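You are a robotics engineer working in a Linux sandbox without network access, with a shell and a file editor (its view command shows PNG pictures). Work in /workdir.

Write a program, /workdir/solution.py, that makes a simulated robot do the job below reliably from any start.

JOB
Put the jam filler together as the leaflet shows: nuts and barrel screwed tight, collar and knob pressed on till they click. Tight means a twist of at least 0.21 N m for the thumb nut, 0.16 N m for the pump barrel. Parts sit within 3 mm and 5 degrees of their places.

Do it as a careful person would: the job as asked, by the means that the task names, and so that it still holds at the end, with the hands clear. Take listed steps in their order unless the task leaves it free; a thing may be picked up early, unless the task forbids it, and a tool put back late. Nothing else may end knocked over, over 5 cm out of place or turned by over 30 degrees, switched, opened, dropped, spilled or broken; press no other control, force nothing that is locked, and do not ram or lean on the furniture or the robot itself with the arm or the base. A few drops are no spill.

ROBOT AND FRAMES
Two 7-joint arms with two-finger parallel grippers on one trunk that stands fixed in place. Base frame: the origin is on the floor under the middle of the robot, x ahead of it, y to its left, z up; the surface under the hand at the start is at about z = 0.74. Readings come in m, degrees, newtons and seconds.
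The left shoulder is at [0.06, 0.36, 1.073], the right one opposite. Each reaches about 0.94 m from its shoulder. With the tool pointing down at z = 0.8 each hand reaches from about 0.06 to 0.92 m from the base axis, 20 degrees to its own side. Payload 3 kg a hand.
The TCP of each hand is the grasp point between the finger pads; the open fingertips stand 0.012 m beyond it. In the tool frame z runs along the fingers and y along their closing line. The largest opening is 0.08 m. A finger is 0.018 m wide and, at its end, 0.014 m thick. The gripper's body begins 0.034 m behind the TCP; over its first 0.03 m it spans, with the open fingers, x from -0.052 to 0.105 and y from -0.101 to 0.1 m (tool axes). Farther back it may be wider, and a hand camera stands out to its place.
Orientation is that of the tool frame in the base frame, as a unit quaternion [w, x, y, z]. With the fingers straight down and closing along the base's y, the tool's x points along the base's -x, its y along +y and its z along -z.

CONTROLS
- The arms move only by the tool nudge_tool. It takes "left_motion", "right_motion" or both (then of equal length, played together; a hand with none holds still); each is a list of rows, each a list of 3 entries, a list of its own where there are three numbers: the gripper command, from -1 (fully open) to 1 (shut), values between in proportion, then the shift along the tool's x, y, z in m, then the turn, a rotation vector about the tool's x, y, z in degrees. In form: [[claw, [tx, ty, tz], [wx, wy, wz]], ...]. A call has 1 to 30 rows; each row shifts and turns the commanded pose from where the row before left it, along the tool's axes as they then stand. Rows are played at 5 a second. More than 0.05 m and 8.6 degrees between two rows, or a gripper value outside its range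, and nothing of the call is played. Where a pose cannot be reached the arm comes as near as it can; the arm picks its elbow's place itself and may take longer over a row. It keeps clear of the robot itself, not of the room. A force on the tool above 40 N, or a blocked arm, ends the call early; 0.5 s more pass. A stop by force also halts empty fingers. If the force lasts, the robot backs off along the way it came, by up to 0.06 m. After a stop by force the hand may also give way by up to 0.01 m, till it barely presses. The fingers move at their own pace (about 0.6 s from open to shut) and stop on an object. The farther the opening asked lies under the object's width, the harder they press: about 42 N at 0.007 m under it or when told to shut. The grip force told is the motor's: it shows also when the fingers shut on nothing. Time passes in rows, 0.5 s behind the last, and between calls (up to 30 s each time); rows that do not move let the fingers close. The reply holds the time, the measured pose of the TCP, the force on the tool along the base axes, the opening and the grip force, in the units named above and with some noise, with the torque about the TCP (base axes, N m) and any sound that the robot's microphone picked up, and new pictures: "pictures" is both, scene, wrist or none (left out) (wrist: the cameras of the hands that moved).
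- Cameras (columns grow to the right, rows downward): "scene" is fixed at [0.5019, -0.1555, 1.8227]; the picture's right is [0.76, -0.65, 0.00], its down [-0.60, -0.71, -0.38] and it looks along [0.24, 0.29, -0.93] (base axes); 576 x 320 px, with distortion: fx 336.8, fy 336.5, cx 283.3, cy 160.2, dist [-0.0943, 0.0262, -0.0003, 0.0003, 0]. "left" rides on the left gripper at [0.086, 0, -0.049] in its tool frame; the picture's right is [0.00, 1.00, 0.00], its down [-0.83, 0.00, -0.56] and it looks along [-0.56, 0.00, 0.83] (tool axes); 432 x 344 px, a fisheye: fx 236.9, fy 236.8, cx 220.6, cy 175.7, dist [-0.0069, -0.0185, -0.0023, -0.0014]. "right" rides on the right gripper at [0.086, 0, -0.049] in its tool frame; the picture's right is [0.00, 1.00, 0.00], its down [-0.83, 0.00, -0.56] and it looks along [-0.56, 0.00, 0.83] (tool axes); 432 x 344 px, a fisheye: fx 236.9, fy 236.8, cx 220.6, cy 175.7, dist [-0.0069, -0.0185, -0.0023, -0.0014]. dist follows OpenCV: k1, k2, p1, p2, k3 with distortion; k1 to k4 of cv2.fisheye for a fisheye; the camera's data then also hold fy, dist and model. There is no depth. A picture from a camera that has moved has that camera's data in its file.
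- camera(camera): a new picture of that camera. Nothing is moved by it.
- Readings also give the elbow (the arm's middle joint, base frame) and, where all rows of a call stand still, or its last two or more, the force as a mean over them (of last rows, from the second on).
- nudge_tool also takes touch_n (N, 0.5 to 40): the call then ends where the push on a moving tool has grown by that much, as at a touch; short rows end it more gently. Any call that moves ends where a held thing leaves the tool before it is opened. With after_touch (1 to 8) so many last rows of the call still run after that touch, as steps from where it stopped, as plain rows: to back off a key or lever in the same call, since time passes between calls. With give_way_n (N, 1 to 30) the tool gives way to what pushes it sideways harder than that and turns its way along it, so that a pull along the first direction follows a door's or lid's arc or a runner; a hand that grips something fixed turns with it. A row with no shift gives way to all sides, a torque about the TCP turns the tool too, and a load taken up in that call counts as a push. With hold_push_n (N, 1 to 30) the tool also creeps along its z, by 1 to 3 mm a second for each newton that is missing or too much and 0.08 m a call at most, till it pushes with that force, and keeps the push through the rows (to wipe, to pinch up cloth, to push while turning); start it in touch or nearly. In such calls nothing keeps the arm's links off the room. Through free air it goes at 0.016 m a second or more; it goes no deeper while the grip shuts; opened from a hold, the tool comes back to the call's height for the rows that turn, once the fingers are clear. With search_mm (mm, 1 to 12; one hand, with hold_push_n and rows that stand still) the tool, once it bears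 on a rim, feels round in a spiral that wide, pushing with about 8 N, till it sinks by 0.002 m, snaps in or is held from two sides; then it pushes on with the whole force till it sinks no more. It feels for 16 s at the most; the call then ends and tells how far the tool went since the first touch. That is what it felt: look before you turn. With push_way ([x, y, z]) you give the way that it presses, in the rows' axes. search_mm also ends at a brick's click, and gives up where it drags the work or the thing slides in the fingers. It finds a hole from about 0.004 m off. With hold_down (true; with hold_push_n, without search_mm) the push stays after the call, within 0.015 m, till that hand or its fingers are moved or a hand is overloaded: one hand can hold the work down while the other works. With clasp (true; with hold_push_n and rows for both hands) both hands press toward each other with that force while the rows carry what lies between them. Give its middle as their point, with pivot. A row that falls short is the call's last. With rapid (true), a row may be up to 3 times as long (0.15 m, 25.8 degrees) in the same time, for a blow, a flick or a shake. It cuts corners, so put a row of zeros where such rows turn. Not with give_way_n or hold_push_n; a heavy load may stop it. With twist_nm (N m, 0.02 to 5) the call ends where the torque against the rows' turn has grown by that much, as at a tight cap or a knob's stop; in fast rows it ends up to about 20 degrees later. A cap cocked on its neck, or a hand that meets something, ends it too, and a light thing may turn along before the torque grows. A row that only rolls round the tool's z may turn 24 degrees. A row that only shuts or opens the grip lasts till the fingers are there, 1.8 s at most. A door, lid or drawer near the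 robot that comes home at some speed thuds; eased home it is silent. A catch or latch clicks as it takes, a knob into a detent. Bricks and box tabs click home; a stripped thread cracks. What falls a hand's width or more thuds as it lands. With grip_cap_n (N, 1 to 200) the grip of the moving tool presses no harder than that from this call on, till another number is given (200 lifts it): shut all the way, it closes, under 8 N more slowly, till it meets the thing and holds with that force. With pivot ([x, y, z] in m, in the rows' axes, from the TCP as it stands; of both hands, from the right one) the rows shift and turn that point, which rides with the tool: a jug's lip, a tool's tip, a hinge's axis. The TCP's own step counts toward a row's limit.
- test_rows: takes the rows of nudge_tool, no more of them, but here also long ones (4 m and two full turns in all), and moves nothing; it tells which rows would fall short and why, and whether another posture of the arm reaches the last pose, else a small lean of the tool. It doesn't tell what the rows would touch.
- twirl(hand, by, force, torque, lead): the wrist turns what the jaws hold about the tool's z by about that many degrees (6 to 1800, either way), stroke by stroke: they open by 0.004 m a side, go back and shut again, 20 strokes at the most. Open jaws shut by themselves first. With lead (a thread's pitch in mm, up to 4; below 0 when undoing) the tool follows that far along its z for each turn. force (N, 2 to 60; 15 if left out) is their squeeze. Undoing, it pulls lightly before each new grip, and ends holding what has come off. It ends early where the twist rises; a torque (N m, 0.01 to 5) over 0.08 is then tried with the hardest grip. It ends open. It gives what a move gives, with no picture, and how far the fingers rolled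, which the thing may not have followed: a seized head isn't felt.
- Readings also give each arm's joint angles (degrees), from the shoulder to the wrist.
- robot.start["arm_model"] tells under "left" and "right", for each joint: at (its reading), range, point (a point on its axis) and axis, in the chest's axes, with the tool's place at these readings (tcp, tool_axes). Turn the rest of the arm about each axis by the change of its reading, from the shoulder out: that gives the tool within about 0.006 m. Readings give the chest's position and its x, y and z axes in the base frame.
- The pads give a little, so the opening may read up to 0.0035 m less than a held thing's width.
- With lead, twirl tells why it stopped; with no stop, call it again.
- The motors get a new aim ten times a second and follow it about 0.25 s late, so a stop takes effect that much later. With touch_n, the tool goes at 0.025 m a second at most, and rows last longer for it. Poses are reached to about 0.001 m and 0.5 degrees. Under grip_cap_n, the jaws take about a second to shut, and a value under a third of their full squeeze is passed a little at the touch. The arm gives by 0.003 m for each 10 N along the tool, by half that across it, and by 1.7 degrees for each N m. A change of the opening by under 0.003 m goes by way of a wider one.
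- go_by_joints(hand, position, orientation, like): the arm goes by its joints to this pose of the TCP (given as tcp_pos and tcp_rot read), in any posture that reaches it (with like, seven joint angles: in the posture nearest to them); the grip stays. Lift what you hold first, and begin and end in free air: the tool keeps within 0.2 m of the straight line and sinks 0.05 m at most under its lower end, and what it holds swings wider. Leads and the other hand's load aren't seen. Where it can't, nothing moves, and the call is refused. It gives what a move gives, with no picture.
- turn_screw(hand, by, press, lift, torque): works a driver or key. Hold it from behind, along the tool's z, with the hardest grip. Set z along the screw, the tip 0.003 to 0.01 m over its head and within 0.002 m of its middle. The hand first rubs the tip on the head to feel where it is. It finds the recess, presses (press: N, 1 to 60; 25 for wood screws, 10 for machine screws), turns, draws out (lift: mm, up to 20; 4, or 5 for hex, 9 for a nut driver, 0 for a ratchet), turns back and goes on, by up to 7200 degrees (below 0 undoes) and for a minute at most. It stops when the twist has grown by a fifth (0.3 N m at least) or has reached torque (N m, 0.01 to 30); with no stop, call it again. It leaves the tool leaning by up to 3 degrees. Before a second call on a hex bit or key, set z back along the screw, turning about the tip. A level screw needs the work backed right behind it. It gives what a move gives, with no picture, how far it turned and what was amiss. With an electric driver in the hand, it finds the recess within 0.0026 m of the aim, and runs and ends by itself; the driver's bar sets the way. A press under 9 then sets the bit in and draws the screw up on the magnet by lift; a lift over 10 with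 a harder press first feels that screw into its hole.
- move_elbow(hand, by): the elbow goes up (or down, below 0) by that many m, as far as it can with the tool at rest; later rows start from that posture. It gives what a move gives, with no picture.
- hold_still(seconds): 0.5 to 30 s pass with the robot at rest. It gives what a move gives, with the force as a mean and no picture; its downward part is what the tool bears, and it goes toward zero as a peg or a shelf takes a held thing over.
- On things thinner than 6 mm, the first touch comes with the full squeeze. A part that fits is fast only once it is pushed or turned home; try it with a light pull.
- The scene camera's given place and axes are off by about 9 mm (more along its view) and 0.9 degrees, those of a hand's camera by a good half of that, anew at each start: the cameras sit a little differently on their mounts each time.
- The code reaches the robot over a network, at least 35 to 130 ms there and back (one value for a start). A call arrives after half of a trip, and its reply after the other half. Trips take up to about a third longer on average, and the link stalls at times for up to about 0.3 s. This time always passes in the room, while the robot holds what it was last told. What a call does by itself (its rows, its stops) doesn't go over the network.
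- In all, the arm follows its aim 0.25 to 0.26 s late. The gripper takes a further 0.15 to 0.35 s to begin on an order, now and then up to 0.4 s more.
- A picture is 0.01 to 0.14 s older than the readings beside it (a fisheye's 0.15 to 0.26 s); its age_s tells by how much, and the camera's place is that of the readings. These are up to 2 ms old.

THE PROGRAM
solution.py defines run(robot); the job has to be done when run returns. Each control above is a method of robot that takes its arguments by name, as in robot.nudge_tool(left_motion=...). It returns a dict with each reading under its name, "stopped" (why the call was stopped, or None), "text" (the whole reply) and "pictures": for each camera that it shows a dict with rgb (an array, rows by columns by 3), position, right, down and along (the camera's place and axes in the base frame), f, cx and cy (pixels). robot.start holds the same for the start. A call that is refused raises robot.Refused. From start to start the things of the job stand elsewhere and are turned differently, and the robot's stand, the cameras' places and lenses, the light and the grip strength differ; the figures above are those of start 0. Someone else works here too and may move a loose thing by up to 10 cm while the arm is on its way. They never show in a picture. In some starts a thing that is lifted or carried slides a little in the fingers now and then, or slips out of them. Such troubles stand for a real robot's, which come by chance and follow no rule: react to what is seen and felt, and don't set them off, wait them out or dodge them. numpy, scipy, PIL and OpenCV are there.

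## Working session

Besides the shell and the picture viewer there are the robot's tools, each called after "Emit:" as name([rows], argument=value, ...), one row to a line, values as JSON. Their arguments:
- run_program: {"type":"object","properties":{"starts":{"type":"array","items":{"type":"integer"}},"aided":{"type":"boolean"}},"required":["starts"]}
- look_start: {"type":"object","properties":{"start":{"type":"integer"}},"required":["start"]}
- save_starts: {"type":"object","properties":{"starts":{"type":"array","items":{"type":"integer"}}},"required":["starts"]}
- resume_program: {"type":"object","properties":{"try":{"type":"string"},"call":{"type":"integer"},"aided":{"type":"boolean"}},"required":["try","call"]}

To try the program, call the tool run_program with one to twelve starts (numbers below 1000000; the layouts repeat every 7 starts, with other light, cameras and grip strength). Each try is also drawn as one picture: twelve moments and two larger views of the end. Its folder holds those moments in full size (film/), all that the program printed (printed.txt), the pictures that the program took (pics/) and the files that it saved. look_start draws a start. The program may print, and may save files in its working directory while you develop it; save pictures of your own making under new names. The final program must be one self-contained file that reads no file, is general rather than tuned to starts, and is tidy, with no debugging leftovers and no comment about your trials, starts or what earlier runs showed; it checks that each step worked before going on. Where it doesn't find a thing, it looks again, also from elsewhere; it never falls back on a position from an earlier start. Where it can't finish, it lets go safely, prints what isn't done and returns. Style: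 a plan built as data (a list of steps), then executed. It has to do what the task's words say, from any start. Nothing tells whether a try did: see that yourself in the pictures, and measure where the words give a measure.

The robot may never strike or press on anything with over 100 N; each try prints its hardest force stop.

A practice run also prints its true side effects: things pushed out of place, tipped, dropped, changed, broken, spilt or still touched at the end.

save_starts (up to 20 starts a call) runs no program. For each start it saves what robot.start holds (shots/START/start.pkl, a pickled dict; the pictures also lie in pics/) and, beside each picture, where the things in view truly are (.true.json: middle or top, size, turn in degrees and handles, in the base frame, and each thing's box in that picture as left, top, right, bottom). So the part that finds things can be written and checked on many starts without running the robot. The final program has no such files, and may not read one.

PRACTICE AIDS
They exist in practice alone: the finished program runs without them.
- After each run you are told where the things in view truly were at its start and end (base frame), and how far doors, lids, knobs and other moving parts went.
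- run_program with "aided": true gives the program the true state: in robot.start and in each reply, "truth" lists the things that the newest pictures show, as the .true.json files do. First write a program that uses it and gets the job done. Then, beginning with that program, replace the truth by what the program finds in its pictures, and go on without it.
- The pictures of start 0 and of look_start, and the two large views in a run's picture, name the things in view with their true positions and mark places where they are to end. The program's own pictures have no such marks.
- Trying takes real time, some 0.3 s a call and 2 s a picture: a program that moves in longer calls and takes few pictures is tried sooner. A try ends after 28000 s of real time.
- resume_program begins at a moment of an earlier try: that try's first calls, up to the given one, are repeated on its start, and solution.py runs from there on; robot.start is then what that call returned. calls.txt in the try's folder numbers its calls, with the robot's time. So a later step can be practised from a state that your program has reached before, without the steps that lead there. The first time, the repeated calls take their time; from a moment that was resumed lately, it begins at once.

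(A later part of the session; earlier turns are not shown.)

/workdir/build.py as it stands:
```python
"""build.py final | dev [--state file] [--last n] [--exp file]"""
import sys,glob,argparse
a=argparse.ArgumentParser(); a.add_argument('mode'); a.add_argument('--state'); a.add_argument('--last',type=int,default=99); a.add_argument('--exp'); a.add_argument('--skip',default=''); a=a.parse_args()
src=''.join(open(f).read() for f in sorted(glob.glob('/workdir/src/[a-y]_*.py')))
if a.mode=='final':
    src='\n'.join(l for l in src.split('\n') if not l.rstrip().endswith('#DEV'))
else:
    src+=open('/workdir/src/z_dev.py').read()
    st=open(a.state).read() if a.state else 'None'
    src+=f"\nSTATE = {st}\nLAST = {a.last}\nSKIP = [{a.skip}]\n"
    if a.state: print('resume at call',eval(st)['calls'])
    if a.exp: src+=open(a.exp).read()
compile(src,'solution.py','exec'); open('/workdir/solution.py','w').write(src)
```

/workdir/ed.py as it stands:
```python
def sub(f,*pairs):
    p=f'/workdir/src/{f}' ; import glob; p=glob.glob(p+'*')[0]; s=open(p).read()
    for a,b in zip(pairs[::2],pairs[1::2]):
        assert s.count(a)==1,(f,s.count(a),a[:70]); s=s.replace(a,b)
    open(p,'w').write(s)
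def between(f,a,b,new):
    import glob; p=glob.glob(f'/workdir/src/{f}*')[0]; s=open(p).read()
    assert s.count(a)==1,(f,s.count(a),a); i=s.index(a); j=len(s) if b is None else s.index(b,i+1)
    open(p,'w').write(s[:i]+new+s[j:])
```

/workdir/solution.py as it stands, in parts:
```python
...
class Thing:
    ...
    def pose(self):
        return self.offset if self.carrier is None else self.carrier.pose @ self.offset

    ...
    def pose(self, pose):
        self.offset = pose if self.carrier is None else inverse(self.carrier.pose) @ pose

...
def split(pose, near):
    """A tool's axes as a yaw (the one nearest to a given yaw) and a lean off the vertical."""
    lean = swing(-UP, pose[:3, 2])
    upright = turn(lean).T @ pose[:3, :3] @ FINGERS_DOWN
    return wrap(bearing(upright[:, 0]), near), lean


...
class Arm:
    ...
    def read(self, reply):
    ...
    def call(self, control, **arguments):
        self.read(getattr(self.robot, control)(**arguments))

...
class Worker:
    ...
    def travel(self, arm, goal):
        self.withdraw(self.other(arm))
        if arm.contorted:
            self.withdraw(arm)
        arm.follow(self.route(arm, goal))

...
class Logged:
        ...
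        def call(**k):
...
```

```bash
cd /workdir && cat src/a_geometry.py && cat src/b_vision.py
```

```text
"""Puts the jam filler together in the order of its leaflet.

Every thing is modelled as a few convex pieces. The same model serves to find a thing in
the hand cameras' pictures (by its outline) and to keep the hands clear of it. The job
is the list PLAN at the end of this file; run() works through it and checks each step.
Shapes are written in millimetres, everything else is in metres, degrees and newtons.
"""
import copy
import re
from collections import Counter
from dataclasses import dataclass, replace
from functools import cached_property, lru_cache
from itertools import chain, product

import cv2
import numpy as np
from scipy.spatial import ConvexHull, cKDTree
from scipy.spatial.transform import Rotation

MM = 0.001
TABLE = 0.74
UP = np.array([0.0, 0.0, 1.0])
FINGERS_DOWN = np.diag([-1.0, 1.0, -1.0])


class Setback(Exception):
    """Something did not go as planned; the step may be tried again."""


# ---------------------------------------------------------------- poses (4 x 4 matrices)

def turn(vector):
    """The rotation matrix of a rotation vector in degrees."""
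    return cv2.Rodrigues(np.radians(np.asarray(vector, float)))[0]


def turn_of(matrix):
    return Rotation.from_matrix(matrix[:3, :3]).as_rotvec(degrees=True)


def frame(place=(0, 0, 0), axes=np.eye(3)):
    pose = np.eye(4)
    pose[:3, :3], pose[:3, 3] = axes, place
    return pose


def inverse(pose):
    return frame(-pose[:3, :3].T @ pose[:3, 3], pose[:3, :3].T)


def apply(pose, points):
    return np.asarray(points) @ pose[:3, :3].T + pose[:3, 3]


def shifted(pose, by):
    return frame(pose[:3, 3] + by, pose[:3, :3])


def spun(pose, angle, about=None, axis=UP):
    """The pose turned about an axis through a point (its own origin if none is given)."""
    about = pose[:3, 3] if about is None else about
    rotation = turn(np.asarray(axis) * angle)
    return frame(about + rotation @ (pose[:3, 3] - about), rotation @ pose[:3, :3])


def first(pair):
    return pair[0]


def length(vector):
    return float(np.linalg.norm(vector))


def unit(vector):
    return vector / np.maximum(np.linalg.norm(vector, axis=-1, keepdims=True), 1e-12)


def cross(a, b):
    return np.array([a[1] * b[2] - a[2] * b[1], a[2] * b[0] - a[0] * b[2], a[0] * b[1] - a[1] * b[0]])


def bearing(vector):
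    return float(np.degrees(np.arctan2(vector[1], vector[0])))


def heading(angle):
    return np.array([np.cos(np.radians(angle)), np.sin(np.radians(angle)), 0.0])


def wrap(angle, middle=0.0):
    return middle + (angle - middle + 180) % 360 - 180


def swing(start, end):
    """The shortest rotation vector that takes one direction to another."""
    axis = cross(start, end)
    return unit(axis) * np.degrees(np.arctan2(length(axis), np.dot(start, end)))


def tool_axes(yaw, tilt=0.0):
    """Fingers down and camera looking towards yaw, then fingers raised that way by tilt."""
    return turn(UP * yaw) @ turn([0, -tilt, 0]) @ FINGERS_DOWN


# ---------------------------------------------------------------- shapes

class Piece:
    """A convex solid, or a flat mark on one. Its tone says how its outline shows.

    A pale face has a normal: it stands out only while it looks upwards, into the light.
    """

    def __init__(self, tone, points, solid=True, normal=None):
        self.tone, self.normal = tone, normal
        self.points = np.asarray(points, float) * MM
        self.middle = self.points.mean(0)
        self.radius = float(np.linalg.norm(self.points - self.middle, axis=1).max())
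        self.hull = ConvexHull(self.points) if solid else None
        self.planes = np.unique(self.hull.equations.round(6), axis=0) if solid else None

    def skin(self, spacing):
        """Points spread over the solid's surface."""
        patches = []
        for a, b, c in self.points[self.hull.simplices]:
            n = int(max(length(b - a), length(c - a), length(c - b)) / spacing) + 1
            i, j = np.nonzero(np.add.outer(np.arange(n + 1), np.arange(n + 1)) <= n)
            patches.append(a + np.outer(i / n, b - a) + np.outer(j / n, c - a))
        return np.vstack(patches)

    def shows(self, pose):
        return self.tone is not None and (self.normal is None or pose[2, :3] @ self.normal > 0.7)

    def gap(self, points):
        """A lower bound of each point's distance from the solid, negative inside it."""
        return (points @ self.planes[:, :3].T + self.planes[:, 3]).max(1)

    def crossing(self, eye, points):
        """Where the lines from the eye (0) to the points (1) enter and leave the solid."""
        slope = (points - eye) @ self.planes[:, :3].T
        height = self.planes[:, :3] @ eye + self.planes[:, 3]
        share = -height / np.where(np.abs(slope) < 1e-12, 1e-12, slope)
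        return np.where(slope < 0, share, 0).max(-1), np.where(slope >= 0, share, 99).min(-1)


def rings(profile, at=(0, 0), forward=False):
    """Circles (radius, height) round an upright axis, or round one that points along -y."""
    angle = np.linspace(0, 2 * np.pi, 36, endpoint=False)
    x, y, z = np.hstack([[r * np.cos(angle), r * np.sin(angle), np.full(36, h)] for r, h in profile])
    return np.c_[x + at[0], -z, y + at[1]] if forward else np.c_[x + at[0], y + at[1], z]


def lathe(tone, *profile, **where):
    return Piece(tone, rings(profile, **where))


def disc(tone, radius, height, **where):
    return Piece(tone, rings([(radius, height + 0.05)], **where), solid=False)


def box(tone, xs, ys, zs, normal=None):
    return Piece(tone, list(product(xs, ys, zs)), min(len(ys), len(zs)) > 1, normal)


class Shape:
    """Pieces in one frame: the origin is in the middle of the foot, z points up."""

    def __init__(self, *pieces):
        self.pieces = pieces
        self.solids = [piece for piece in pieces if piece.hull is not None]
        self.corners = np.vstack([piece.points for piece in self.solids])
        self.middle = (self.corners.min(0) + self.corners.max(0)) / 2
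        self.radius = float(np.linalg.norm(self.corners - self.middle, axis=1).max())
        self.height = float(self.corners[:, 2].max())
        self._skin = None

    def joined(self, other, offset):
        return Shape(*self.pieces, *[Piece(piece.tone, apply(offset, piece.points) / MM, piece.hull is not None,
                                           piece.normal) for piece in other.pieces])

    @property
    def skin(self):
        if self._skin is None:
            points = np.vstack([self.corners] + [[piece.middle, *piece.skin(3 * MM)] for piece in self.solids])
            self._skin = points[np.unique(np.round(points / (4 * MM)), axis=0, return_index=True)[1]]
        return self._skin


SIDES = (-1, 1)
SHAPES = {
    "base": Shape(
        box("dark", (-119.5, 119.5), (-64.5, 64.5), (2.6, 11.7)),
        box("red", (-75.3, 75.3), (-60.2, -19.8), (11.9,)),
        *[lathe(None, (12, 12), (12, 39.2), at=(82 * s, 25)) for s in SIDES],
        *[lathe("steel", (4, 39.2), (4, 88), (3, 89), at=(82 * s, 25)) for s in SIDES]),
    "block": Shape(
        box(None, (-95, 95), (-24, 24), (0, 31.7)),
        box("faint", (-95.2, 95.2), (-24.1, 24.1), (31.75,), UP),
        box("faint", (-95.2, 95.2), (-24.1, 24.1), (-0.05,), -UP),
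        box("faint", (-95.2, 95.2), (-24.1,), (0, 31.7), (0, -1, 0)),
        disc("blue", 20.9, 31.8, at=(-36, 0)),
        disc("unblue", 14.6, 31.8, at=(-36, 0)),
        disc("dim", 14.2, 31.8, at=(36, 0)),
        *[disc("dim", 4.5, z, at=(82 * s, 0)) for s in SIDES for z in (-0.2, 31.8)],
        *[disc("dim", 6.6, 42, at=(45 * s, 15.8), forward=True) for s in SIDES],
        *[lathe("steel", (9.8, 24), (9.8, 42), at=(45 * s, 15.8), forward=True) for s in SIDES]),
    "board": Shape(
        box("yellow", (-125, 125), (-95, 95), (1, 6)),
        lathe(None, (13.7, 6), (13.7, 20), at=(-90, 55)),
        lathe(None, (9, 0), (9, 12), at=(75, -57)),
        *[box(None, (u - 11, u + 11), (v - 3, v + 3), (6, 23))
          for u in (-85, -15) for v in (-68, -12)]),
    "nut": Shape(
        lathe("dark", (13.5, 5), (14, 5.8), (14, 13.8), (13.2, 14.7)),
        lathe("dark", (8, 0), (8, 5)),
        disc("faint", 7.8, 0),
        *[disc("dark", 4.2, z) for z in (0, 14.7)]),
    "nozzle": Shape(
        lathe("steel", (5.8, 0), (5.8, 17.5)),
        lathe("red", (8.4, 17.3), (9.2, 18.3), (9.2, 37), (8.4, 38)),
        lathe("steel", (3.5, 38), (3.5, 82), (2.4, 92)),
        disc("dim", 1.7, 92)),
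    "barrel": Shape(
        lathe("steel", (13.9, 0), (13.9, 26.5)),
        lathe("steel", (17, 26), (17.8, 27.5), (17.8, 43), (17, 44)),
        lathe("steel", (13.9, 44), (13.9, 75)),
        disc("dim", 11.1, 75)),
    "piston": Shape(
        lathe("steel", (9.8, 0), (9.8, 24)),
        lathe("steel", (3.95, 24), (3.95, 111), (3.2, 112))),
    "collar": Shape(
        lathe("green", (18.4, 0), (18.4, 15.9)),
        disc("dim", 14.2, 0),
        disc("dim", 5.2, 15.9)),
    "knob": Shape(
        lathe("red", (8.3, 0), (8.3, 15.4)),
        lathe("red", (16.5, 15.4), (18.5, 17.4), (18.5, 27.3), (15.5, 29.3), (8, 30.8)),
        disc("dim", 4.2, 0)),
    "cage": Shape(
        lathe("blue", (13.7, 0), (13.7, 36.3)),
        disc("dim", 6, 0),
        disc("dim", 11, 36.3)),
    "ball": Shape(
        lathe("steel", *[(9 * np.sin(a), 9 - 9 * np.cos(a)) for a in np.linspace(0.15, 3, 13)])),
    "hopper": Shape(
        lathe("steel", (17.7, 0), (17.7, 22)),
        lathe("steel", (17.7, 22), (48, 58.5), (48, 100.2)),
        disc("steel", 44.8, 100.2)),
    "lid": Shape(
        lathe(None, (44, 0), (44, 8)),
        lathe(None, (49.9, 8), (49.9, 10.4)),
        disc("faint", 49.9, 10.4),
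        lathe("blue", (7.5, 10.5), (7.5, 22.5)),
        lathe("blue", (11.5, 22.5), (11.5, 32.8), (9, 33.6))),
}

HAND = Shape(
    Piece(None, [(x * w, y * 101, z) for x in SIDES for y in SIDES for w, z in ((21, -34), (32, -100))]),
    box(None, (-52, -20), (-20, 20), (-88, -44)),
    lathe(None, (46, -100), (46, -250)),
    box(None, (72, 105), (-15, 15), (-68, -36)),
    Piece(None, [(x, y * 6, z + dz) for x, z in ((20, -86), (80, -58)) for y in SIDES for dz in (-6, 6)]))
PALM = Shape(HAND.pieces[0])


@lru_cache(maxsize=None)
def fingers(opening):
    """Both fingers in the tool frame, at an opening in whole millimetres."""
    half, pieces = opening / 2, []
    for side in SIDES:
        pieces.append(box(None, (-9, 9), (side * half, side * (half + 14)), (-11, 12)))
        pieces.append(Piece(None, [(x * w, side * (half + y), z) for x in SIDES for w, y, z in (
            (9, 7, -11), (9, 15, -11), (10.5, 4, -36), (10.5, 27, -36), (10.5, 27, -26))]))
    return Shape(*pieces)


class Thing:
    """A thing and where it is believed to be: in the room, or relative to what carries it.

    It is fitted once it is in its seat, and finished once it is fast there and has been checked.
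    """

    def __init__(self, name, kind):
        self.name, self.kind, self.shape = name, kind, SHAPES[kind]
        self.carrier = None
        self.offset = None
        self.fitted = False
        self.finished = False
        self.views = []
        self.merit = 1.0
        self.last_pose = None

    @property
    def known(self):
        return self.offset is not None and (not self.fitted or self.carrier.known)

    @property
    def pose(self):
        return self.offset if self.carrier is None else self.carrier.pose @ self.offset

    @pose.setter
    def pose(self, pose):
        self.offset = pose if self.carrier is None else inverse(self.carrier.pose) @ pose

    @property
    def place(self):
        return self.pose[:3, 3]

    @property
    def middle(self):
        return apply(self.pose, self.shape.middle)

    @property
    def lost(self):
        return self.offset is None and self.last_pose is not None

    def lose(self):
        self.last_pose = self.pose
        self.carrier, self.offset, self.fitted, self.finished, self.views = None, None, False, False, []

    def found(self, pose, merit):
        """Notes a search's result. A thing that had not moved after all is known to show badly."""
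        unmoved = self.lost and length((pose - self.last_pose)[:3, 3]) < 4 * MM
        self.pose, self.views, self.merit = pose, [], min(self.merit, merit) / 2 if unmoved else merit

    def attach(self, carrier):
        pose = self.pose
        self.carrier = carrier
        self.pose = pose

    @property
    def root(self):
        """The loose thing that this one is fixed to, or itself."""
        return self.carrier.root if self.fitted else self


def clearance(shape, pose, cloud, limit=0.02):
    """How near a shape at this pose comes to a cloud of points, up to a limit."""
    corners = apply(pose, shape.corners)
    near = cloud[cloud[:, 2] > corners[:, 2].min() - limit]
    local = apply(inverse(pose), near[within(near, corners, limit)])
    least = limit
    for piece in shape.solids:
        inside = within(local, piece.points, limit)
        if inside.any():
            least = min(least, float(piece.gap(local[inside]).min()))
    return least


def within(points, corners, margin):
    return np.all((points > corners.min(0) - margin) & (points < corners.max(0) + margin), axis=1)


def lowest(shape, pose):
    return float(apply(pose, shape.corners)[:, 2].min())


def ground(point):
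    return np.r_[point[:2], TABLE]


def tilt_of(pose):
    return float(np.degrees(np.arccos(np.clip(pose[2, 2], -1, 1))))


def attitude(yaw, tilt):
    """The axes of a thing that is rolled by tilt about its x, which points towards yaw."""
    return turn(UP * yaw) @ turn([tilt, 0, 0])


def rested(shape, spot, yaw=0.0, tilt=0.0):
    """The pose of a shape that rests with its middle over a spot."""
    pose = frame(axes=attitude(yaw, tilt))
    return shifted(pose, spot - np.r_[apply(pose, shape.middle)[:2], lowest(shape, pose) if tilt else 0])


# ---------------------------------------------------------------- pictures

def balance(more, less):
    return (more - less) / (more + less + 0.15)


def brightness(rgb):
    return np.log(rgb.mean(-1) + 0.05)


TONES = {
    "red": lambda rgb: balance(rgb[..., 0], rgb[..., 1]) / 0.35,
    "green": lambda rgb: balance(rgb[..., 1], rgb[..., 0]) / 0.2,
    "blue": lambda rgb: balance(rgb[..., 2], rgb[..., 0]) / 0.25,
    "unblue": lambda rgb: balance(rgb[..., 0], rgb[..., 2]) / 0.25,
    "yellow": lambda rgb: balance(rgb[..., 1], rgb[..., 2]) / 0.3,
    "dark": lambda rgb: -brightness(rgb) / 0.45,
    "dim": lambda rgb: -brightness(rgb) / 0.25,
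}
PLAIN = {"steel": 0.35, "faint": 0.2}


def contrast(tone, inside, outside):
    """How well two colours fit the inside and the outside of an outline, from -1 to 1."""
    if tone in PLAIN:
        change = np.linalg.norm(np.log(inside + 0.05) - np.log(outside + 0.05), axis=-1) / PLAIN[tone]
    else:
        change = TONES[tone](inside) - TONES[tone](outside)
    return np.clip(change, -1, 1)


class Picture:
    """A fisheye picture of a hand camera, with its colours scaled so that the counter is white."""

    def __init__(self, data, arm):
        self.arm, self.tool, self.fingers, self.load = arm, arm.pose, arm.fingers, arm.load
        self.told = frame(data["position"], Rotation.from_matrix(
            np.array([data["right"], data["down"], data["along"]], float).T).as_matrix())
        self.focal = np.array([data["f"], data["fy"]], float)
        self.centre = np.array([data["cx"], data["cy"]], float)
        self.dist = np.asarray(data["dist"], float)
        rgb = np.asarray(data["rgb"], np.float32)
        self.size = np.array(rgb.shape[1::-1])
        sample = rgb[::4, ::4].reshape(-1, 3) + 1
        sample = sample[sample.min(1) > 0.62 * sample.max(1)]
        white = np.median(sample[sample.sum(1) >= np.median(sample.sum(1))], axis=0)
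        self.rgb = cv2.GaussianBlur(rgb / white.astype(np.float32), (0, 0), 0.6)

    @property
    def eye(self):
        return self.told @ self.arm.mount

    def carried(self, move):
        """The picture as if the hand, with all that it holds, had been moved."""
        other = copy.copy(self)
        other.told, other.tool = move @ self.told, move @ self.tool
        return other

    def screens(self, shape):
        """What the hand and its load put before the lens when this shape is looked for."""
        screens = [(self.fingers, self.tool), (PALM, self.tool)]
        if self.load is not None and self.load is self.arm.load and self.load.shape is not shape:
            screens.append((self.load.shape, self.tool @ self.load.offset))
        return screens

    def stretch(self, angle):
        square = angle * angle
        k = self.dist
        return 1 + square * (k[0] + square * (k[1] + square * (k[2] + square * k[3])))

    def project(self, points):
        local = apply(inverse(self.eye), points)
        aside = np.hypot(local[..., 0], local[..., 1]) + 1e-12
        angle = np.minimum(np.arctan2(aside, local[..., 2]), 1.4)
        return local[..., :2] * (angle * self.stretch(angle) / aside)[..., None] * self.focal + self.centre

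    def rays(self, pixels):
        flat = (np.asarray(pixels, float) - self.centre) / self.focal
        bent = np.linalg.norm(flat, axis=-1, keepdims=True) + 1e-12
        angle = bent
        for _ in range(6):
            angle = np.minimum(bent / self.stretch(angle), 1.4)
        return np.concatenate([flat / bent * np.sin(angle), np.cos(angle)], -1) @ self.eye[:3, :3].T

    def on_level(self, pixels, height):
        """Where the pixels' rays meet a level plane."""
        rays, origin = self.rays(pixels), self.eye[:3, 3]
        return origin + rays * ((height - origin[2]) / np.minimum(rays[..., 2:], -1e-3))

    def shows(self, pixels, margin=5):
        inside = np.all((pixels > margin) & (pixels < self.size - 1 - margin), axis=-1)
        return inside & (np.linalg.norm((pixels - self.centre) / self.focal, axis=-1) < 0.98)

    def colours(self, pixels, smooth=cv2.INTER_LINEAR):
        pixels = pixels.astype(np.float32)
        return np.maximum(cv2.remap(self.rgb, pixels[..., 0], pixels[..., 1], smooth,
                                    borderMode=cv2.BORDER_REPLICATE), 0)

    def pixel_size(self, point):
        return length(point - self.eye[:3, 3]) / self.focal[0]

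    def blobs(self, tone):
        """The pixels of each patch of this tone."""
        if tone == "dark":
            level = brightness(self.rgb)
            around = cv2.morphologyEx(level, cv2.MORPH_CLOSE, np.ones((71, 71), np.uint8))
            mask = (level < around - 0.65) & (self.rgb.min(-1) > 0.5 * self.rgb.max(-1) - 0.03)
        else:
            mask = TONES[tone](self.rgb) > 0.7
            if tone in ("green", "blue"):
                mask &= self.rgb.argmax(-1) == (1 if tone == "green" else 2)
            if tone == "yellow":
                mask &= self.rgb[..., 0] > 0.9 * self.rgb[..., 1]
        count, labels, stats, _ = cv2.connectedComponentsWithStats(mask.astype(np.uint8))
        return [np.argwhere(labels == k)[:, ::-1] for k in range(1, count) if stats[k, cv2.CC_STAT_AREA] >= 25]


# ---------------------------------------------------------------- outlines

def rim_of(piece, pose, picture, spacing):
    """Points along a piece's outline as the picture sees it, and the way along it at each."""
    points = apply(pose, piece.points)
    eye = picture.eye
    sight = points - eye[:3, 3]
    ahead = unit(sight.mean(0))
    depth = sight @ ahead
    if depth.min() < 0.005:
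        return np.zeros((0, 3)), np.zeros((0, 3))
    right = unit(cross(eye[:3, 1], ahead))
    flat = np.c_[sight @ right, sight @ cross(ahead, right)] / depth[:, None] * picture.focal
    loop = cv2.convexHull(flat.astype(np.float32), returnPoints=False).ravel()
    loop = np.append(loop, loop[0])
    run = np.r_[0, np.cumsum(np.linalg.norm(np.diff(flat[loop], axis=0), axis=1))]
    marks = np.linspace(0, run[-1], int(np.clip(run[-1] / spacing, 8, 500 / spacing)), endpoint=False)
    marks += marks[1] / 2
    leg = np.clip(np.searchsorted(run, marks) - 1, 0, len(loop) - 2)
    start, way = points[loop[leg]], points[loop[leg + 1]] - points[loop[leg]]
    share = (marks - run[leg]) / np.maximum(run[leg + 1] - run[leg], 1e-9)
    return start + way * share[:, None], unit(way)


def outline(shape, pose, picture, others=(), spacing=2.5):
    """The visible outline of a shape: for each piece its tone, points, pixels and outward normals."""
    origin = picture.eye[:3, 3]
    centre = apply(pose, shape.middle) - origin
    screens = [(piece, pose, True) for piece in shape.solids]
    for other, where in list(others) + picture.screens(shape):
        for piece in other.solids:
            to_piece = apply(where, piece.middle) - origin
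            along = np.clip(to_piece @ unit(centre), 0, length(centre))
            if length(to_piece - along * unit(centre)) < piece.radius + shape.radius:
                screens.append((piece, where, False))
    pieces = [piece for piece in shape.pieces if piece.shows(pose)]
    rims = [rim_of(piece, pose, picture, spacing) for piece in pieces]
    owner = np.repeat(np.arange(len(pieces)), [len(points) for points, _ in rims])
    points, ways = (np.vstack(column) for column in zip(*rims))
    pixels = picture.project(points)
    along = unit(picture.project(points + ways * 1e-4) - pixels)
    normals = np.c_[along[:, 1], -along[:, 0]]
    seen, distance = picture.shows(pixels), np.linalg.norm(points - origin, axis=1)
    probes = origin + picture.rays([pixels + normals * out for out in (-1, 2.5)]) * distance[:, None]
    for screen, where, own in screens if seen.any() else ():
        itself = np.array([own and piece is screen for piece in pieces])[owner]
        merges = np.array([own and piece.hull is not None and piece.tone == screen.tone for piece in pieces])[owner]
        back = inverse(where)
        enter, leave = screen.crossing(apply(back, origin), apply(back, probes))
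        seen &= itself | ~((enter < leave) & (merges | (enter < 1 - (4 if own else 2) * MM / distance))).any(0)
    masks = [(piece.tone, seen & (owner == index)) for index, piece in enumerate(pieces)]
    return [(tone, points[mask], pixels[mask], normals[mask]) for tone, mask in masks if mask.any()]


def extent(shape, pose, picture, others=()):
    """About how many pixels of a shape's outline are in sight."""
    return 6 * sum(len(points) for _, points, _, _ in outline(shape, pose, picture, others, 6))


def match_edges(parts, picture, reach):
    """Looks across an outline for the picture's edges: points, normals, misfit in pixels, trust."""
    steps = np.arange(-reach - 2, reach + 2.01, 0.5)
    found = []
    for tone, points, pixels, normals in parts:
        profile = picture.colours(pixels[:, None] + steps[None, :, None] * normals[:, None], cv2.INTER_CUBIC)
        slope = np.linalg.norm(profile[:, 2:] - profile[:, :-2], axis=-1)
        before, here, after = slope[:, 2:-4], slope[:, 3:-3], slope[:, 4:-2]
        trust = contrast(tone, profile[:, :-8], profile[:, 8:]) * ((here >= before) & (here >= after))
        trust *= np.minimum(1, here / (0.4 * here.max(1, keepdims=True) + 1e-6))
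        best = (trust * (1 - 0.35 * np.abs(steps[4:-4]) / reach)).argmax(1)
        pick = np.arange(len(best)), best
        bend = np.minimum(before[pick] - 2 * here[pick] + after[pick], -1e-6)
        misfit = steps[4:-4][best] + np.clip(0.25 * (before[pick] - after[pick]) / bend, -0.5, 0.5)
        found.append((points, normals, misfit, np.maximum(trust[pick], 0)))
    if not found:
        return np.zeros((0, 3)), np.zeros((0, 2)), np.zeros(0), np.zeros(0)
    return tuple(np.concatenate(column) for column in zip(*found))


def sensitivity(picture, points, normals, about):
    """How far the points move along their normals, in pixels, per mm and degree in a frame."""
    pixels = picture.project(points)
    slope = np.stack([((picture.project(points + 1e-5 * axis) - pixels) * normals).sum(1) / 1e-5
                      for axis in np.eye(3)], axis=1)
    torque = np.cross(points - about[:3, 3], slope)
    return np.hstack([slope @ about[:3, :3] * MM, np.radians(torque @ about[:3, :3])])


def robust_step(slopes, misfit, trust, freedom, so_far, reach):
    """The change that best explains the misfit; freedom is how far each unknown may stray."""
    free = freedom > 0
    slopes, prior = slopes[:, free], (1.0 / freedom[free]) ** 2
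    step = np.zeros(free.sum())
    for scale in np.geomspace(reach, max(0.45, reach / 6), 8):
        weight = trust / (1 + ((misfit - slopes @ step) / scale) ** 2)
        normal = slopes.T @ (slopes * weight[:, None]) + np.diag(prior)
        step = np.linalg.solve(normal, slopes.T @ (weight * misfit) - prior * so_far[free])
    change = np.zeros(len(freedom))
    change[free] = step
    return change


def nudge(change):
    return frame(change[:3] * MM, turn(change[3:]))


def agreement(misfit, trust):
    """The share of an outline that lies on edges of the right kind."""
    if len(misfit) < 12:
        return 0.0
    return float(np.mean(np.minimum(1, 2 * trust) * (np.abs(misfit) < 1.3)))


def fit(shape, pose, pictures, freedom, about=None, others=(), reaches=(5, 3, 2)):
    """Moves a shape onto the pictures' edges, within its freedom (mm, degrees) in a frame."""
    about = frame(pose[:3, 3]) if about is None else about
    freedom, so_far, start = np.array(freedom, float), np.zeros(6), pose
    for reach in reaches:
        slopes, misfits, trusts = [], [], []
        for picture in pictures:
            points, normals, misfit, trust = match_edges(outline(shape, pose, picture, others), picture, reach)
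            slopes.append(sensitivity(picture, points, normals, about @ frame(so_far[:3] * MM)))
            misfits.append(misfit)
            trusts.append(trust)
        slopes, misfit, trust = np.vstack(slopes), np.concatenate(misfits), np.concatenate(trusts)
        change = robust_step(slopes, misfit, trust, freedom, so_far, reach)
        so_far += change
        pose = about @ nudge(so_far) @ inverse(about) @ start
    return pose, agreement(misfit - slopes @ change, trust)


def likeness(shape, pose, picture, shifts, others=(), spacing=6.0, blur=2.0):
    """For each shift of a shape, how strongly the picture shows its outline there."""
    total, count = np.zeros(len(shifts)), 0
    for tone, points, _, normals in outline(shape, pose, picture, others, spacing):
        pixels = picture.project(points[None] + shifts[:, None])
        across = contrast(tone, *[picture.colours(pixels + side * blur * normals) for side in SIDES])
        total += (across * picture.shows(pixels)).sum(1)
        count += len(points)
    return total / max(count, 10)


def scan(shape, pose, pictures, shifts, others=(), spacing=6.0):
    """The best of these shifts of a shape, and its likeness there."""
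    scores = np.mean([likeness(shape, pose, picture, shifts, others, spacing) for picture in pictures], axis=0)
    sizes = np.linalg.norm(shifts, axis=1)
    best = int((scores - 0.04 * sizes / sizes.max()).argmax())
    return shifted(pose, shifts[best]), float(scores[best])


def level_shifts(span, step):
    marks = np.arange(-np.ceil(span / step), np.ceil(span / step) + 1) * step
    return np.array(list(product(marks, marks, [0])))


def slide(shape, pose, picture, span, others=(), spacing=6.0):
    """The best place for a shape within a level span, and its likeness there."""
    shifts = level_shifts(span, 2 * picture.pixel_size(apply(pose, shape.middle)))
    return scan(shape, pose, [picture], shifts, others, spacing)


def calibrate(arm, thing, pictures, others):
    """Finds how a hand's camera really sits, from several views of one thing at rest."""
    freedom = np.array([8, 8, 8, 1, 1, 1, 30, 30, 0, 0, 0, 10], float)
    so_far = np.r_[arm.mount[:3, 3] / MM, turn_of(arm.mount), np.zeros(6)]
    for round_, reach in enumerate((3, 8, 5, 3, 2, 2)):
        slopes, misfits, trusts = [], [], []
        for picture in pictures:
            pose = thing.pose
            if round_ == 0:
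                pose, _ = slide(thing.shape, pose, picture, 0.03, others)
                pose, _ = fit(thing.shape, pose, [picture], (20, 20, 20, 0, 0, 5), None, others, (8, 5, 3))
            points, normals, misfit, trust = match_edges(outline(thing.shape, pose, picture, others), picture, reach)
            believed = apply(thing.pose @ inverse(pose), points)
            misfits.append(misfit + ((picture.project(points) - picture.project(believed)) * normals).sum(1))
            slopes.append(np.hstack([-sensitivity(picture, believed, normals, picture.eye),
                                     sensitivity(picture, believed, normals, frame(thing.place))]))
            trusts.append(trust)
        slopes, misfit, trust = np.vstack(slopes), np.concatenate(misfits), np.concatenate(trusts)
        change = robust_step(slopes, misfit, trust, freedom, so_far, 20 if round_ == 0 else reach)
        so_far += change
        arm.mount = nudge(so_far[:6])
        thing.pose = shifted(spun(thing.pose, change[11]), change[6:9] * MM)
    return agreement(misfit - slopes @ change, trust)
```

```bash
cd /workdir && cat src/d_search.py; cat src/z_dev.py
```

```text
# ---------------------------------------------------------------- finding things

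@dataclass(frozen=True)
class Mark:
    """The coloured patch that gives a thing away: tone, middle and sides (mm), step in yaw."""
    tone: str
    point: tuple
    sides: tuple
    step: int = 360


MARKS = {
    "base": Mark("red", (0, -40, 12), (40, 150), 90),
    "board": Mark("yellow", (0, 0, 6), (190, 250), 90),
    "block": Mark("blue", (-36, 0, 32), (42, 42), 4),
    "lid": Mark("blue", (0, 0, 23), (23, 28)),
    "cage": Mark("blue", (0, 0, 18), (27, 40)),
    "collar": Mark("green", (0, 0, 9), (37, 40)),
    "knob": Mark("red", (0, 0, 23), (37, 40)),
    "nut": Mark("dark", (0, 0, 9), (28, 30)),
    "nozzle": Mark("red", (0, 0, 28), (18, 21), 10),
}
FORWARDS = turn([90, 0, 0]) @ turn([0, 0, 90])
RACK = {
    "left nozzle": frame(np.array([-85, -4, 22]) * MM, FORWARDS),
    "right nozzle": frame(np.array([-15, -4, 22]) * MM, FORWARDS),
    "barrel": frame(np.array([-25, 55, 6]) * MM),
    "piston": frame(np.array([-90, 55, 6]) * MM),
    "hopper": frame(np.array([70, 40, 6]) * MM),
    "ball": frame(np.array([75, -57, 10]) * MM),
}
LOOSE = ("base", "board", "block", "lid", "cage", "collar", "knob", "left nut", "right nut")
RESTS = {
    "block": (0, 180, 270), "nut": (0, 42, 90, 180), "nozzle": (94,), "barrel": (0, 90, 180), "piston": (0, 94),
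    "collar": (0, 90, 180), "knob": (0, 60, 180), "cage": (0, 90, 180), "ball": (0,),
    "hopper": (0, 63, 90, 180), "lid": (0,),
}
RESTING, TUMBLED = (8, 8, 0, 0, 0, 5), (8, 8, 8, 8, 8, 8)
SEEN = 0.55
COUNTER_DEPTH, COUNTER_RIGHT, COUNTER_LEFT = 0.45, -0.37, 0.75


class Scene:
    """All that is known about the counter and the things on it."""

    def __init__(self):
        self.things = {name: Thing(name, name.split()[-1]) for name in LOOSE + tuple(RACK)}
        self.front = None

    def __getitem__(self, name):
        return self.things[name]

    def known(self, *without):
        return [thing for thing in self.things.values() if thing.known and thing not in without]

    def small(self):
        """The things that stand loose and may be put aside."""
        return [thing for thing in self.known() if thing.name in LOOSE[3:] + ("hopper",) and thing.carrier is None]

    def cloud(self, *without):
        return np.vstack([np.zeros((0, 3))] + [apply(thing.pose, thing.shape.skin) for thing in self.known(*without)])

    def screens(self, *without):
        """The things at rest, which may hide others."""
        return [(other.shape, other.pose) for other in self.known(*without) if other.root.carrier is None]

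    def touched(self):
        for thing in self.things.values():
            thing.views = []

    def confirm(self, thing, picture, span=0.01, least=SEEN):
        """Measures a resting thing anew; false if the picture shows that it is not about where it was."""
        thing, block = thing.root, self["block"]
        shape, others = thing.shape, self.screens(thing)
        if block.fitted and block.root is thing:
            shape, others = shape.joined(block.shape, block.offset), self.screens(thing, block)
        if extent(shape, thing.pose, picture, others) < 1.5 * shape.radius / picture.pixel_size(thing.middle):
            trace("   hidden", thing.name, picture.number)  #DEV
            return True
        pose, quality = fit(shape, thing.pose, [picture], RESTING, None, others)
        if quality < 0.85:
            nearby = slide(shape, thing.pose, picture, span, others)[0]
            second = fit(shape, nearby, [picture], RESTING, None, others)
            pose, quality = second if second[1] > quality + 0.05 else (pose, quality)
        log("confirm", thing, pose, quality, picture)  #DEV
        if quality < least:
            return quality >= 0.8 * thing.merit
        thing.views = (thing.views[-1:] if apart(pose, thing.pose) < 2.5 * MM else []) + [picture]
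        if len(thing.views) > 1:
            pose = fit(shape, pose, thing.views, RESTING, None, others, (3, 2))[0]
        thing.pose = pose
        return True

    def refresh(self, pictures):
        """Measures anew the loose things that these pictures show well, for a fall may have pushed them."""
        for thing, picture in product(self.known(), pictures):
            near = picture.shows(picture.project(thing.middle), 50) and picture.pixel_size(thing.middle) < 1.4 * MM
            if near and thing.carrier is None:
                self.confirm(thing, picture, 0.02, 0.8)

    def sound(self, part, home, expected, travel, picture):
        """Measures a part that should be on its way into a seat: its pose and how well that fits."""
        others, play = self.screens(part), (0.1, 0.1, 3, 0.5, 0.5, 0)
        start = home @ frame(expected * MM * UP)
        pose, quality = fit(part.shape, start, [picture], play, start, others)
        shifts = np.outer(np.arange(-6, 6.1, 0.5) * MM, home[:3, 2])
        for short in np.arange(0, travel + 1, 12) * MM:
            start = scan(part.shape, home @ frame(short * UP), [picture], shifts, others, 4)[0]
            trial = fit(part.shape, start, [picture], play, start, others)
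            pose, quality = trial if trial[1] > quality + 0.1 else (pose, quality)
        log("sound", part, pose, quality, picture)  #DEV
        return pose, quality

    def proposals(self, thing, picture):
        """Poses at which the picture might show the thing, from the patches of its colour."""
        mark, others = MARKS[thing.kind], self.screens(thing)
        point = np.array(mark.point) * MM
        if thing.lost:
            last = rested(thing.shape, ground(apply(thing.last_pose, thing.shape.middle)), bearing(thing.last_pose[:3, 0]))
            yield slide(thing.shape, last, picture, 0.1, others, 12)[0]
        for pixels in picture.blobs(mark.tone):
            patch = picture.on_level(pixels, TABLE + point[2])
            centre, sides, angle = cv2.minAreaRect((patch[:, :2] / MM).astype(np.float32))
            ratio = np.sort(sides) / mark.sides
            centre = np.r_[np.array(centre) * MM, TABLE + point[2]]
            if ratio.min() < 0.55 or ratio[0] > 1.6 or ratio[1] > 2.4 or picture.pixel_size(centre) > 2.5 * MM:
                continue
            poses = [frame(centre, turn(UP * (angle + yaw))) @ frame(-point) for yaw in range(0, 360, mark.step)]
            span = max(0.006, 0.08 * mark.sides[1] * MM)
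            if len(poses) > 4:
                poses = sorted(poses, key=lambda pose: -slide(thing.shape, pose, picture, 3 * MM, (), 12)[1])[:3]
            yield max((slide(thing.shape, pose, picture, span, others) for pose in poses), key=lambda x: x[1])[0]

    @staticmethod
    def racked(thing, pose, board_pose):
        return thing.name in RACK and apart(pose, board_pose @ RACK[thing.name]) < 0.012

    def vacant(self, thing, pose, overlap=4 * MM):
        """Whether a thing could be at a pose without lying inside another; its own holder is no hindrance."""
        skin, middle = apply(pose, thing.shape.skin), apply(pose, thing.shape.middle)
        near = [other for other in self.known(thing)
                if length(other.middle - middle) < other.shape.radius + thing.shape.radius
                and not (other.kind == "board" and self.racked(thing, pose, other.pose))
                and not (thing.kind == "board" and other.name in RACK)]
        return all(clearance(other.shape, other.pose, skin) > -overlap
                   and clearance(thing.shape, pose, apply(other.pose, other.shape.skin)) > -overlap for other in near)

    def find(self, thing, pictures):
        """Looks for a thing all over these pictures and tells whether it is there."""
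        others = self.screens(thing)
        found = []
        for picture in pictures:
            for pose in self.proposals(thing, picture):
                pose, quality = fit(thing.shape, pose, [picture], RESTING, None, others)
                fresh = all(apart(pose, earlier) > 3 * MM for _, earlier in found)
                if fresh and quality > 0.4 and self.vacant(thing, pose):
                    pose, quality = fit(thing.shape, pose, pictures, RESTING, None, others)
                    found.append((quality, pose))
                    log("found", thing, pose, quality, picture)  #DEV
        quality, pose = max(found, key=lambda x: x[0], default=(0, None))
        if quality >= SEEN:
            thing.found(pose, quality)
        return quality >= SEEN

    def guesses(self, thing, picture, around, span):
        """Poses for a thing that may have tumbled, likeliest first, from a sweep round a place."""
        shape = thing.shape
        step = max(2.4 * MM, shape.radius / 15)
        half = span / np.ceil(span / (15 * step))
        cell, marks = level_shifts(half, step), np.arange(half - span, span, 2 * half)
        attitudes = []
        for tilt in RESTS[thing.kind]:
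            arm = shape.radius * (1.0 if thing.kind == "block" else np.sin(np.radians(tilt)))
            attitudes += [(yaw, tilt) for yaw in np.linspace(0, 360, int(2.4 * arm / step) + 1, endpoint=False)]
        taken = self.cloud(thing)
        taken = cKDTree(taken[taken[:, 2] > TABLE + 0.013, :2])
        found = []
        for spot in ground(around) + np.array(list(product(marks, marks, [0]))):
            places = spot + cell
            shifts = cell[picture.shows(picture.project(places)) & (taken.query(places[:, :2])[0] > 2 * MM)
                          & (np.abs(places[:, 0] - self.front - COUNTER_DEPTH / 2) < COUNTER_DEPTH / 2)]
            blur = max(2.0, 0.8 * step / picture.pixel_size(spot))
            for yaw, tilt in attitudes if len(shifts) else ():
                pose = rested(shape, spot, yaw, tilt)
                scores = likeness(shape, pose, picture, shifts, (), 4 * blur, blur)
                found.append((scores.max(), shifted(pose, shifts[scores.argmax()])))
        return [pose for _, pose in sorted(found, key=first, reverse=True)]

    def weigh(self, thing, pose, pictures):
        """Fits a thing freely; the merit is less where it shows little, hangs in the air or lies in the counter."""
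        shape, others = thing.shape, self.screens(thing)
        middle = frame(apply(pose, shape.middle))
        pose, quality = fit(shape, pose, pictures, TUMBLED, middle, others, (6, 4, 3, 2))
        lean = swing(pose[:3, 2], UP * np.sign(pose[2, 2]))
        if length(lean) < 14:
            level = spun(pose, 1, apply(pose, shape.middle), lean)
            level = fit(shape, level, pictures, (3, 3, 3, 0, 0, 3), middle, others, (3, 2))
            pose, quality = level if level[1] > quality - 0.04 else (pose, quality)
        shown, *whole = (sum(extent(shape, at, view, screens) for view in pictures) for at, screens in (
            (pose, others), (pose, ()), (rested(shape, ground(middle[:3, 3]), bearing(pose[:3, 0])), ())))
        gap = min(lowest(shape, pose) - TABLE, max(0.0, clearance(shape, pose, self.cloud(thing)) - MM))
        merit = quality - 0.3 * (1 - shown / max(*whole, 1)) - 0.03 * max(0.0, abs(gap) / MM - 1)
        if thing.kind == "block" and tilt_of(pose) > 45:
            merit -= 0.05
        log("weigh", thing, pose, merit, pictures[-1])  #DEV
        return merit * self.vacant(thing, pose), pose

    def hunt(self, thing, pictures, around, span):
        """The merits and poses, best first, that a thing may have in several pictures of one place."""
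        starts = []
        for picture in pictures[:2]:
            tried = []
            for pose in self.guesses(thing, picture, around, span)[:300]:
                middle = apply(pose, thing.shape.middle)
                if len(tried) < 40 and sum(length(middle - other) < 0.02 for other in tried) < 1.2 / span:
                    ray = picture.eye[:3, 3] - middle
                    start = scan(thing.shape, pose, pictures, np.outer(np.arange(30) * MM, ray / ray[2]))
                    if self.vacant(thing, start[0], 7 * MM):
                        tried.append(middle)
                        starts.append(start)
        starts = [pose for pose, _ in sorted(starts, key=lambda start: -start[1])[:24]]
        if thing.name in RACK and self["board"].known:
            starts.append(self["board"].pose @ RACK[thing.name])
        return sorted((self.weigh(thing, pose, pictures) for pose in starts), key=first, reverse=True)

    def suspects(self, thing, pictures, around):
        """The few places round a point that are worth a closer look for a thing."""
        places = []
        for merit, pose in self.hunt(thing, pictures, around, 0.17):
            middle = apply(pose, thing.shape.middle)
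            if merit > 0.42 and all(length(middle - other) > 0.03 for other in places):
                places.append(middle)
        return places[:3]

    def stock_board(self, pictures):
        """Takes the washed parts to be in their holders, with the board the way round that fits."""
        def evidence(pose):
            return sum(slide(self[name].shape, pose @ holder, picture, 0.005)[1]
                       for name, holder in RACK.items() for picture in pictures)

        board = self["board"]
        board.pose = max((board.pose, spun(board.pose, 180)), key=evidence)
        for name, holder in RACK.items():
            self[name].pose = board.pose @ holder

    def find_front(self, pictures):
        """Finds the counter's front edge: the first sharp line that runs all across."""
        xs, ys = np.arange(0.35, 0.8, 0.002), np.arange(-0.3, 0.6, 0.01)
        points = np.stack(np.broadcast_arrays(xs[:, None], ys[None], TABLE), -1)
        steps = []
        for picture in pictures:
            pixels = picture.project(points)
            level, shown = np.log(picture.colours(pixels)[..., 2] + 0.05), picture.shows(pixels)
            steps.append(np.where(shown[6:] & shown[:-6], level[6:] - level[:-6], np.nan))
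        steps = np.hstack(steps)
        counted = np.isfinite(steps).sum(1) >= 20
        self.front = float(xs[3:-3][counted][np.nanmedian(steps[counted], axis=1).argmax()])


# ---------------------------------------------------------------- development aids
import pickle, base64, time, traceback
np.set_printoptions(suppress=True, precision=4, linewidth=250)
KIND = {'filler base':'base','pump block':'block','jam nozzle':'nozzle','valve cage':'cage','valve ball':'ball','jam hopper':'hopper','hopper lid':'lid','piston':'piston','thumb nut':'nut','pump barrel':'barrel','barrel collar':'collar','pump knob':'knob','draining board':'board'}
DEV = {'calls': 0, 'time': 0.0, 'truth': [], 'pics': 0, 'worker': None, 'step': 0, 'shots': []}
def trace(*a):
    with open('log.txt', 'a') as f:
        print(f"{DEV['time']:6.1f}", *[round(x, 3) if isinstance(x, float) else x for x in a], file=f)
def show(p): return f"{(p[:3,3]*1e3).round(1)} yaw {bearing(p[:3,0]):.1f} lean {swing(UP,p[:3,2])[:2].round(1)}"
def log(tag, thing, pose, quality, picture):
    mid = apply(pose, thing.shape.middle)
    c = [t for t in DEV['truth'] if KIND.get(t['name']) == thing.kind]
    e = ''
    if c:
        t = min(c, key=lambda t: length(t['centre'] - mid)); e = f"err {((mid - t['centre'])*1e3).round(1)} tyaw {t['yaw']} ttilt {t['tilt']}"
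    d = ((pose[:3,3]-thing.place)*1e3).round(1) if thing.known else ''
    if tag != 'weigh' and (tag != 'found' or quality > 0.4):
        trace('  ', tag, thing.name, f"q {quality:.2f} pic {getattr(picture,'number',None)}", show(pose), 'd', d, e)
def state_of(w):
    cname = lambda c: None if c is None else getattr(c, 'name', None) or c.side
    return {'things': {n: (cname(t.carrier), None if t.offset is None else t.offset.tolist(), t.fitted) for n, t in w.scene.things.items()},
            'arms': {a.side: (a.mount.tolist(), a.claw, cname(a.load)) for a in w.arms}, 'front': w.scene.front, 'step': DEV['step'], 'calls': DEV['calls']}
def restore(w, s):
    by = {**w.scene.things, 'left': w.left, 'right': w.right, None: None}
    for n, (c, o, f) in s['things'].items():
        t = w.scene[n]; t.carrier, t.offset, t.fitted = by[c], None if o is None else np.array(o), f
    for a in w.arms:
        m, a.claw, l = s['arms'][a.side]; a.mount, a.load = np.array(m), by[l]
    w.scene.front = s['front']; DEV['calls'] = s['calls']; DEV['step'] = s['step']
def mark(w, name):
    if not DEV.get('fresh'): w.left.pause()
    open(f"state_{DEV['step']}{name and '_'+name}.txt", 'w').write(repr(state_of(w)))
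    trace('MARK', DEV['step'], name, 'call', DEV['calls'])
class Stop(Exception): pass
def prepare(w, done):
    DEV['worker'] = w
    if STATE:
        restore(w, STATE)
    for n, s in enumerate(PLAN):
        if n < DEV['step'] or n in SKIP:
            done.add(s)
            if s.seat: w.scene[s.seat.part].finished = True
    if 'experiment' in globals():
        experiment(w); raise Stop()
def begin(w, number, title):
    if number > LAST: raise Stop()
    DEV['step'] = number
    trace('=====', number, title); mark(w, '')
_look = Arm.look
def look(self):
    p = _look(self); p.number = DEV['pics']; DEV['pics'] += 1
    w = DEV['worker']
    pickle.dump({'side': self.side, 'pose': self.pose, 'opening': self.opening, 'state': state_of(w), 'data': {**DEV['data'], 'rgb': cv2.imencode('.png', DEV['data']['rgb'])[1]}, 'truth': DEV['truth']}, open(f'p{p.number}.pkl', 'wb'))
    return p
Arm.look = look
class Logged:
    def __init__(s, robot): s.r = robot; s.start = robot.start; s.Refused = robot.Refused
    def __getattr__(s, name):
        def call(**k):
            if DEV['time'] > DEV.get('limit', 2600): raise Stop()
            r = getattr(s.r, name)(**k); DEV['calls'] += 1
            if r.get('truth'): DEV['truth'] = r['truth']
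            if name == 'camera':
                DEV['data'] = r['pictures'][k['camera']]; return r
            if name == 'test_rows': return r
            if name == 'hold_still' and k['seconds'] == 0.5: DEV['time'] = r['time']; return r
            DEV['time'] = r['time']
            h = k.get('hand') or ('right' if 'right_motion' in k else 'left')
            if name == 'hold_still': h = DEV.get('hand', h)
            DEV['hand'] = h
            rows = k.get(h + '_motion', [])
            opts = {a: np.round(b, 2).tolist() for a, b in k.items() if 'motion' not in a and a != 'hand'}
            extra = [l for l in r['text'].split('\n') if l.strip() and not l.startswith(('time', 'left_', 'right_', 'chest', 'left joints', 'right joints'))]
            q = r[h + '_tcp_rot']; y, l = split(frame(axes=Rotation.from_quat([q[1], q[2], q[3], q[0]]).as_matrix()), 0)
            trace(f"#{DEV['calls']}", h[0], name if name != 'nudge_tool' else len(rows), opts or '', (np.array(r[h + '_tcp_pos']) * 1e3).round(1), f"y{y:.1f} t{length(l):.1f}", 'F', *r[h + '_force'], 'M', *r[h + '_moment'], 'w', round(r[h + '_grip_width'] * 1e3, 1), r[h + '_grasp_force'], 'J', *[round(j) for j in r[h + '_joint angles']], *extra)
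            return r
        return call
_run = run
def run(robot):
    t0 = time.time()
    try: _run(robot)
    except Stop: print('stop')
    except Exception:
        trace(traceback.format_exc()); print(traceback.format_exc()[-600:])
    print('step', DEV['step'], 'time', DEV['time'], 'pics', DEV['pics'], 'real', round(time.time() - t0))
def tell(a, *names):
    T = DEV['truth']; B = [t for t in T if t['name'] == 'pump block']
    for t in T:
        if KIND.get(t['name']) in names and length(np.array(t['centre'][:2]) - a.pose[:2, 3]) < 0.07:
            rel = ''
            if B and t is not B[0]:
                rel = (apply(inverse(frame(np.array(B[0]['centre']) - 0.016 * UP, turn(UP * B[0]['yaw'])) @ frame((0, 0.009, 0))), t['centre']) / MM).round(1)
            trace('   TRUE', t['name'], t['centre'], t['yaw'], t['tilt'], t['foot_top_z'], rel)
def roll(a, by, step=12, **k):
    n = int(abs(by) / step + 0.99)
    a.call('nudge_tool', **{a.side + '_motion': [[a.claw, [0, 0, 0], [0, 0, by / n]]] * n}, **k)
```

```bash
cd /workdir && python3 - <<'E'
from ed import sub
sub('c_','''        """Whether the upper arm has swung far back, into a posture that leaves the shoulder little travel."""
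        return self.joints[1] < -65''','''        """Whether the upper arm has swung far back or round, into a posture that leaves the shoulder little travel."""
        return self.joints[1] < -65 or abs(self.joints[0]) > 110''',
'''        """Takes up the posture of the start again, with the tool ending where it is."""
        x, y, z, w = Rotation.from_matrix(self.pose[:3, :3]).as_quat().tolist()
        self.call("go_by_joints", hand=self.side, position=self.pose[:3, 3].tolist(), orientation=[w, x, y, z],
                  like=self.posture)''','''        """Takes up the first posture again, if it can be reached, with the tool ending where it is."""
        x, y, z, w = Rotation.from_matrix(self.pose[:3, :3]).as_quat().tolist()
        with suppress(self.robot.Refused):
            self.call("go_by_joints", hand=self.side, position=self.pose[:3, 3].tolist(),
                      orientation=[w, x, y, z], like=self.posture)''')
sub('a_','from collections import Counter\n','from collections import Counter\nfrom contextlib import suppress\n')
sub('f_','(Setback, robot.Refused)','(Setback, robot.Refused, ValueError)')
E
python3 build.py final; wc solution.py; python3 -m pyflakes solution.py 2>&1 | head; python3 -m pycodestyle --max-line-length=120 solution.py 2>&1 | head -3
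awk 'length>120{print FILENAME": "FNR": "length}' solution.py
python3 - <<'E'
import ast,re,collections
s=open('/workdir/solution.py').read(); t=ast.parse(s)
defs=set()
for n in ast.walk(t):
    if isinstance(n,(ast.FunctionDef,ast.ClassDef)): defs.add(n.name)
    if isinstance(n,ast.Name) and isinstance(n.ctx,ast.Store): defs.add(n.id)
    if isinstance(n,ast.Attribute) and isinstance(n.ctx,ast.Store): defs.add(n.attr)
    if isinstance(n,ast.alias): defs.add((n.asname or n.name).split('.')[0])
loads=collections.Counter()
for n in ast.walk(t):
    if isinstance(n,ast.Name) and isinstance(n.ctx,ast.Load): loads[n.id]+=1
    if isinstance(n,ast.Attribute) and isinstance(n.ctx,ast.Load): loads[n.attr]+=1
print('never loaded:',[d for d in defs if not loads[d]])
for f in ast.walk(t):
    if isinstance(f,ast.FunctionDef):
        st={n.id for n in ast.walk(f) if isinstance(n,ast.Name) and isinstance(n.ctx,ast.Store)}|{a.arg for a in f.args.args}
        ld={n.id for n in ast.walk(f) if isinstance(n,ast.Name) and isinstance(n.ctx,ast.Load)}
        u=st-ld-{'_','self'}
        if u: print(f.name,'unused',u)
import builtins
und={n.id for n in ast.walk(t) if isinstance(n,ast.Name) and isinstance(n.ctx,ast.Load)}-defs-set(dir(builtins))-{a.arg for f in ast.walk(t) if isinstance(f,ast.arguments) for a in f.args+[x for x in (f.vararg,f.kwarg) if x]}
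print('undefined',und)
E
grep -n "DEV\|trace\|open(\|truth" solution.py
```

```text
  2240  12666 106059 solution.py
python3.13: No module named pyflakes
python3.13: No module named pycodestyle
solution.py: 970: 123
solution.py: 1134: 129
solution.py: 1135: 127
solution.py: 1264: 122
solution.py: 1309: 122
solution.py: 1477: 121
solution.py: 1544: 121
solution.py: 1550: 122
solution.py: 1631: 122
solution.py: 1632: 124
solution.py: 1812: 121
never loaded: ['_', '__init__', '__getitem__', 'moment']
takeover unused {'thing'}
undefined set()
```

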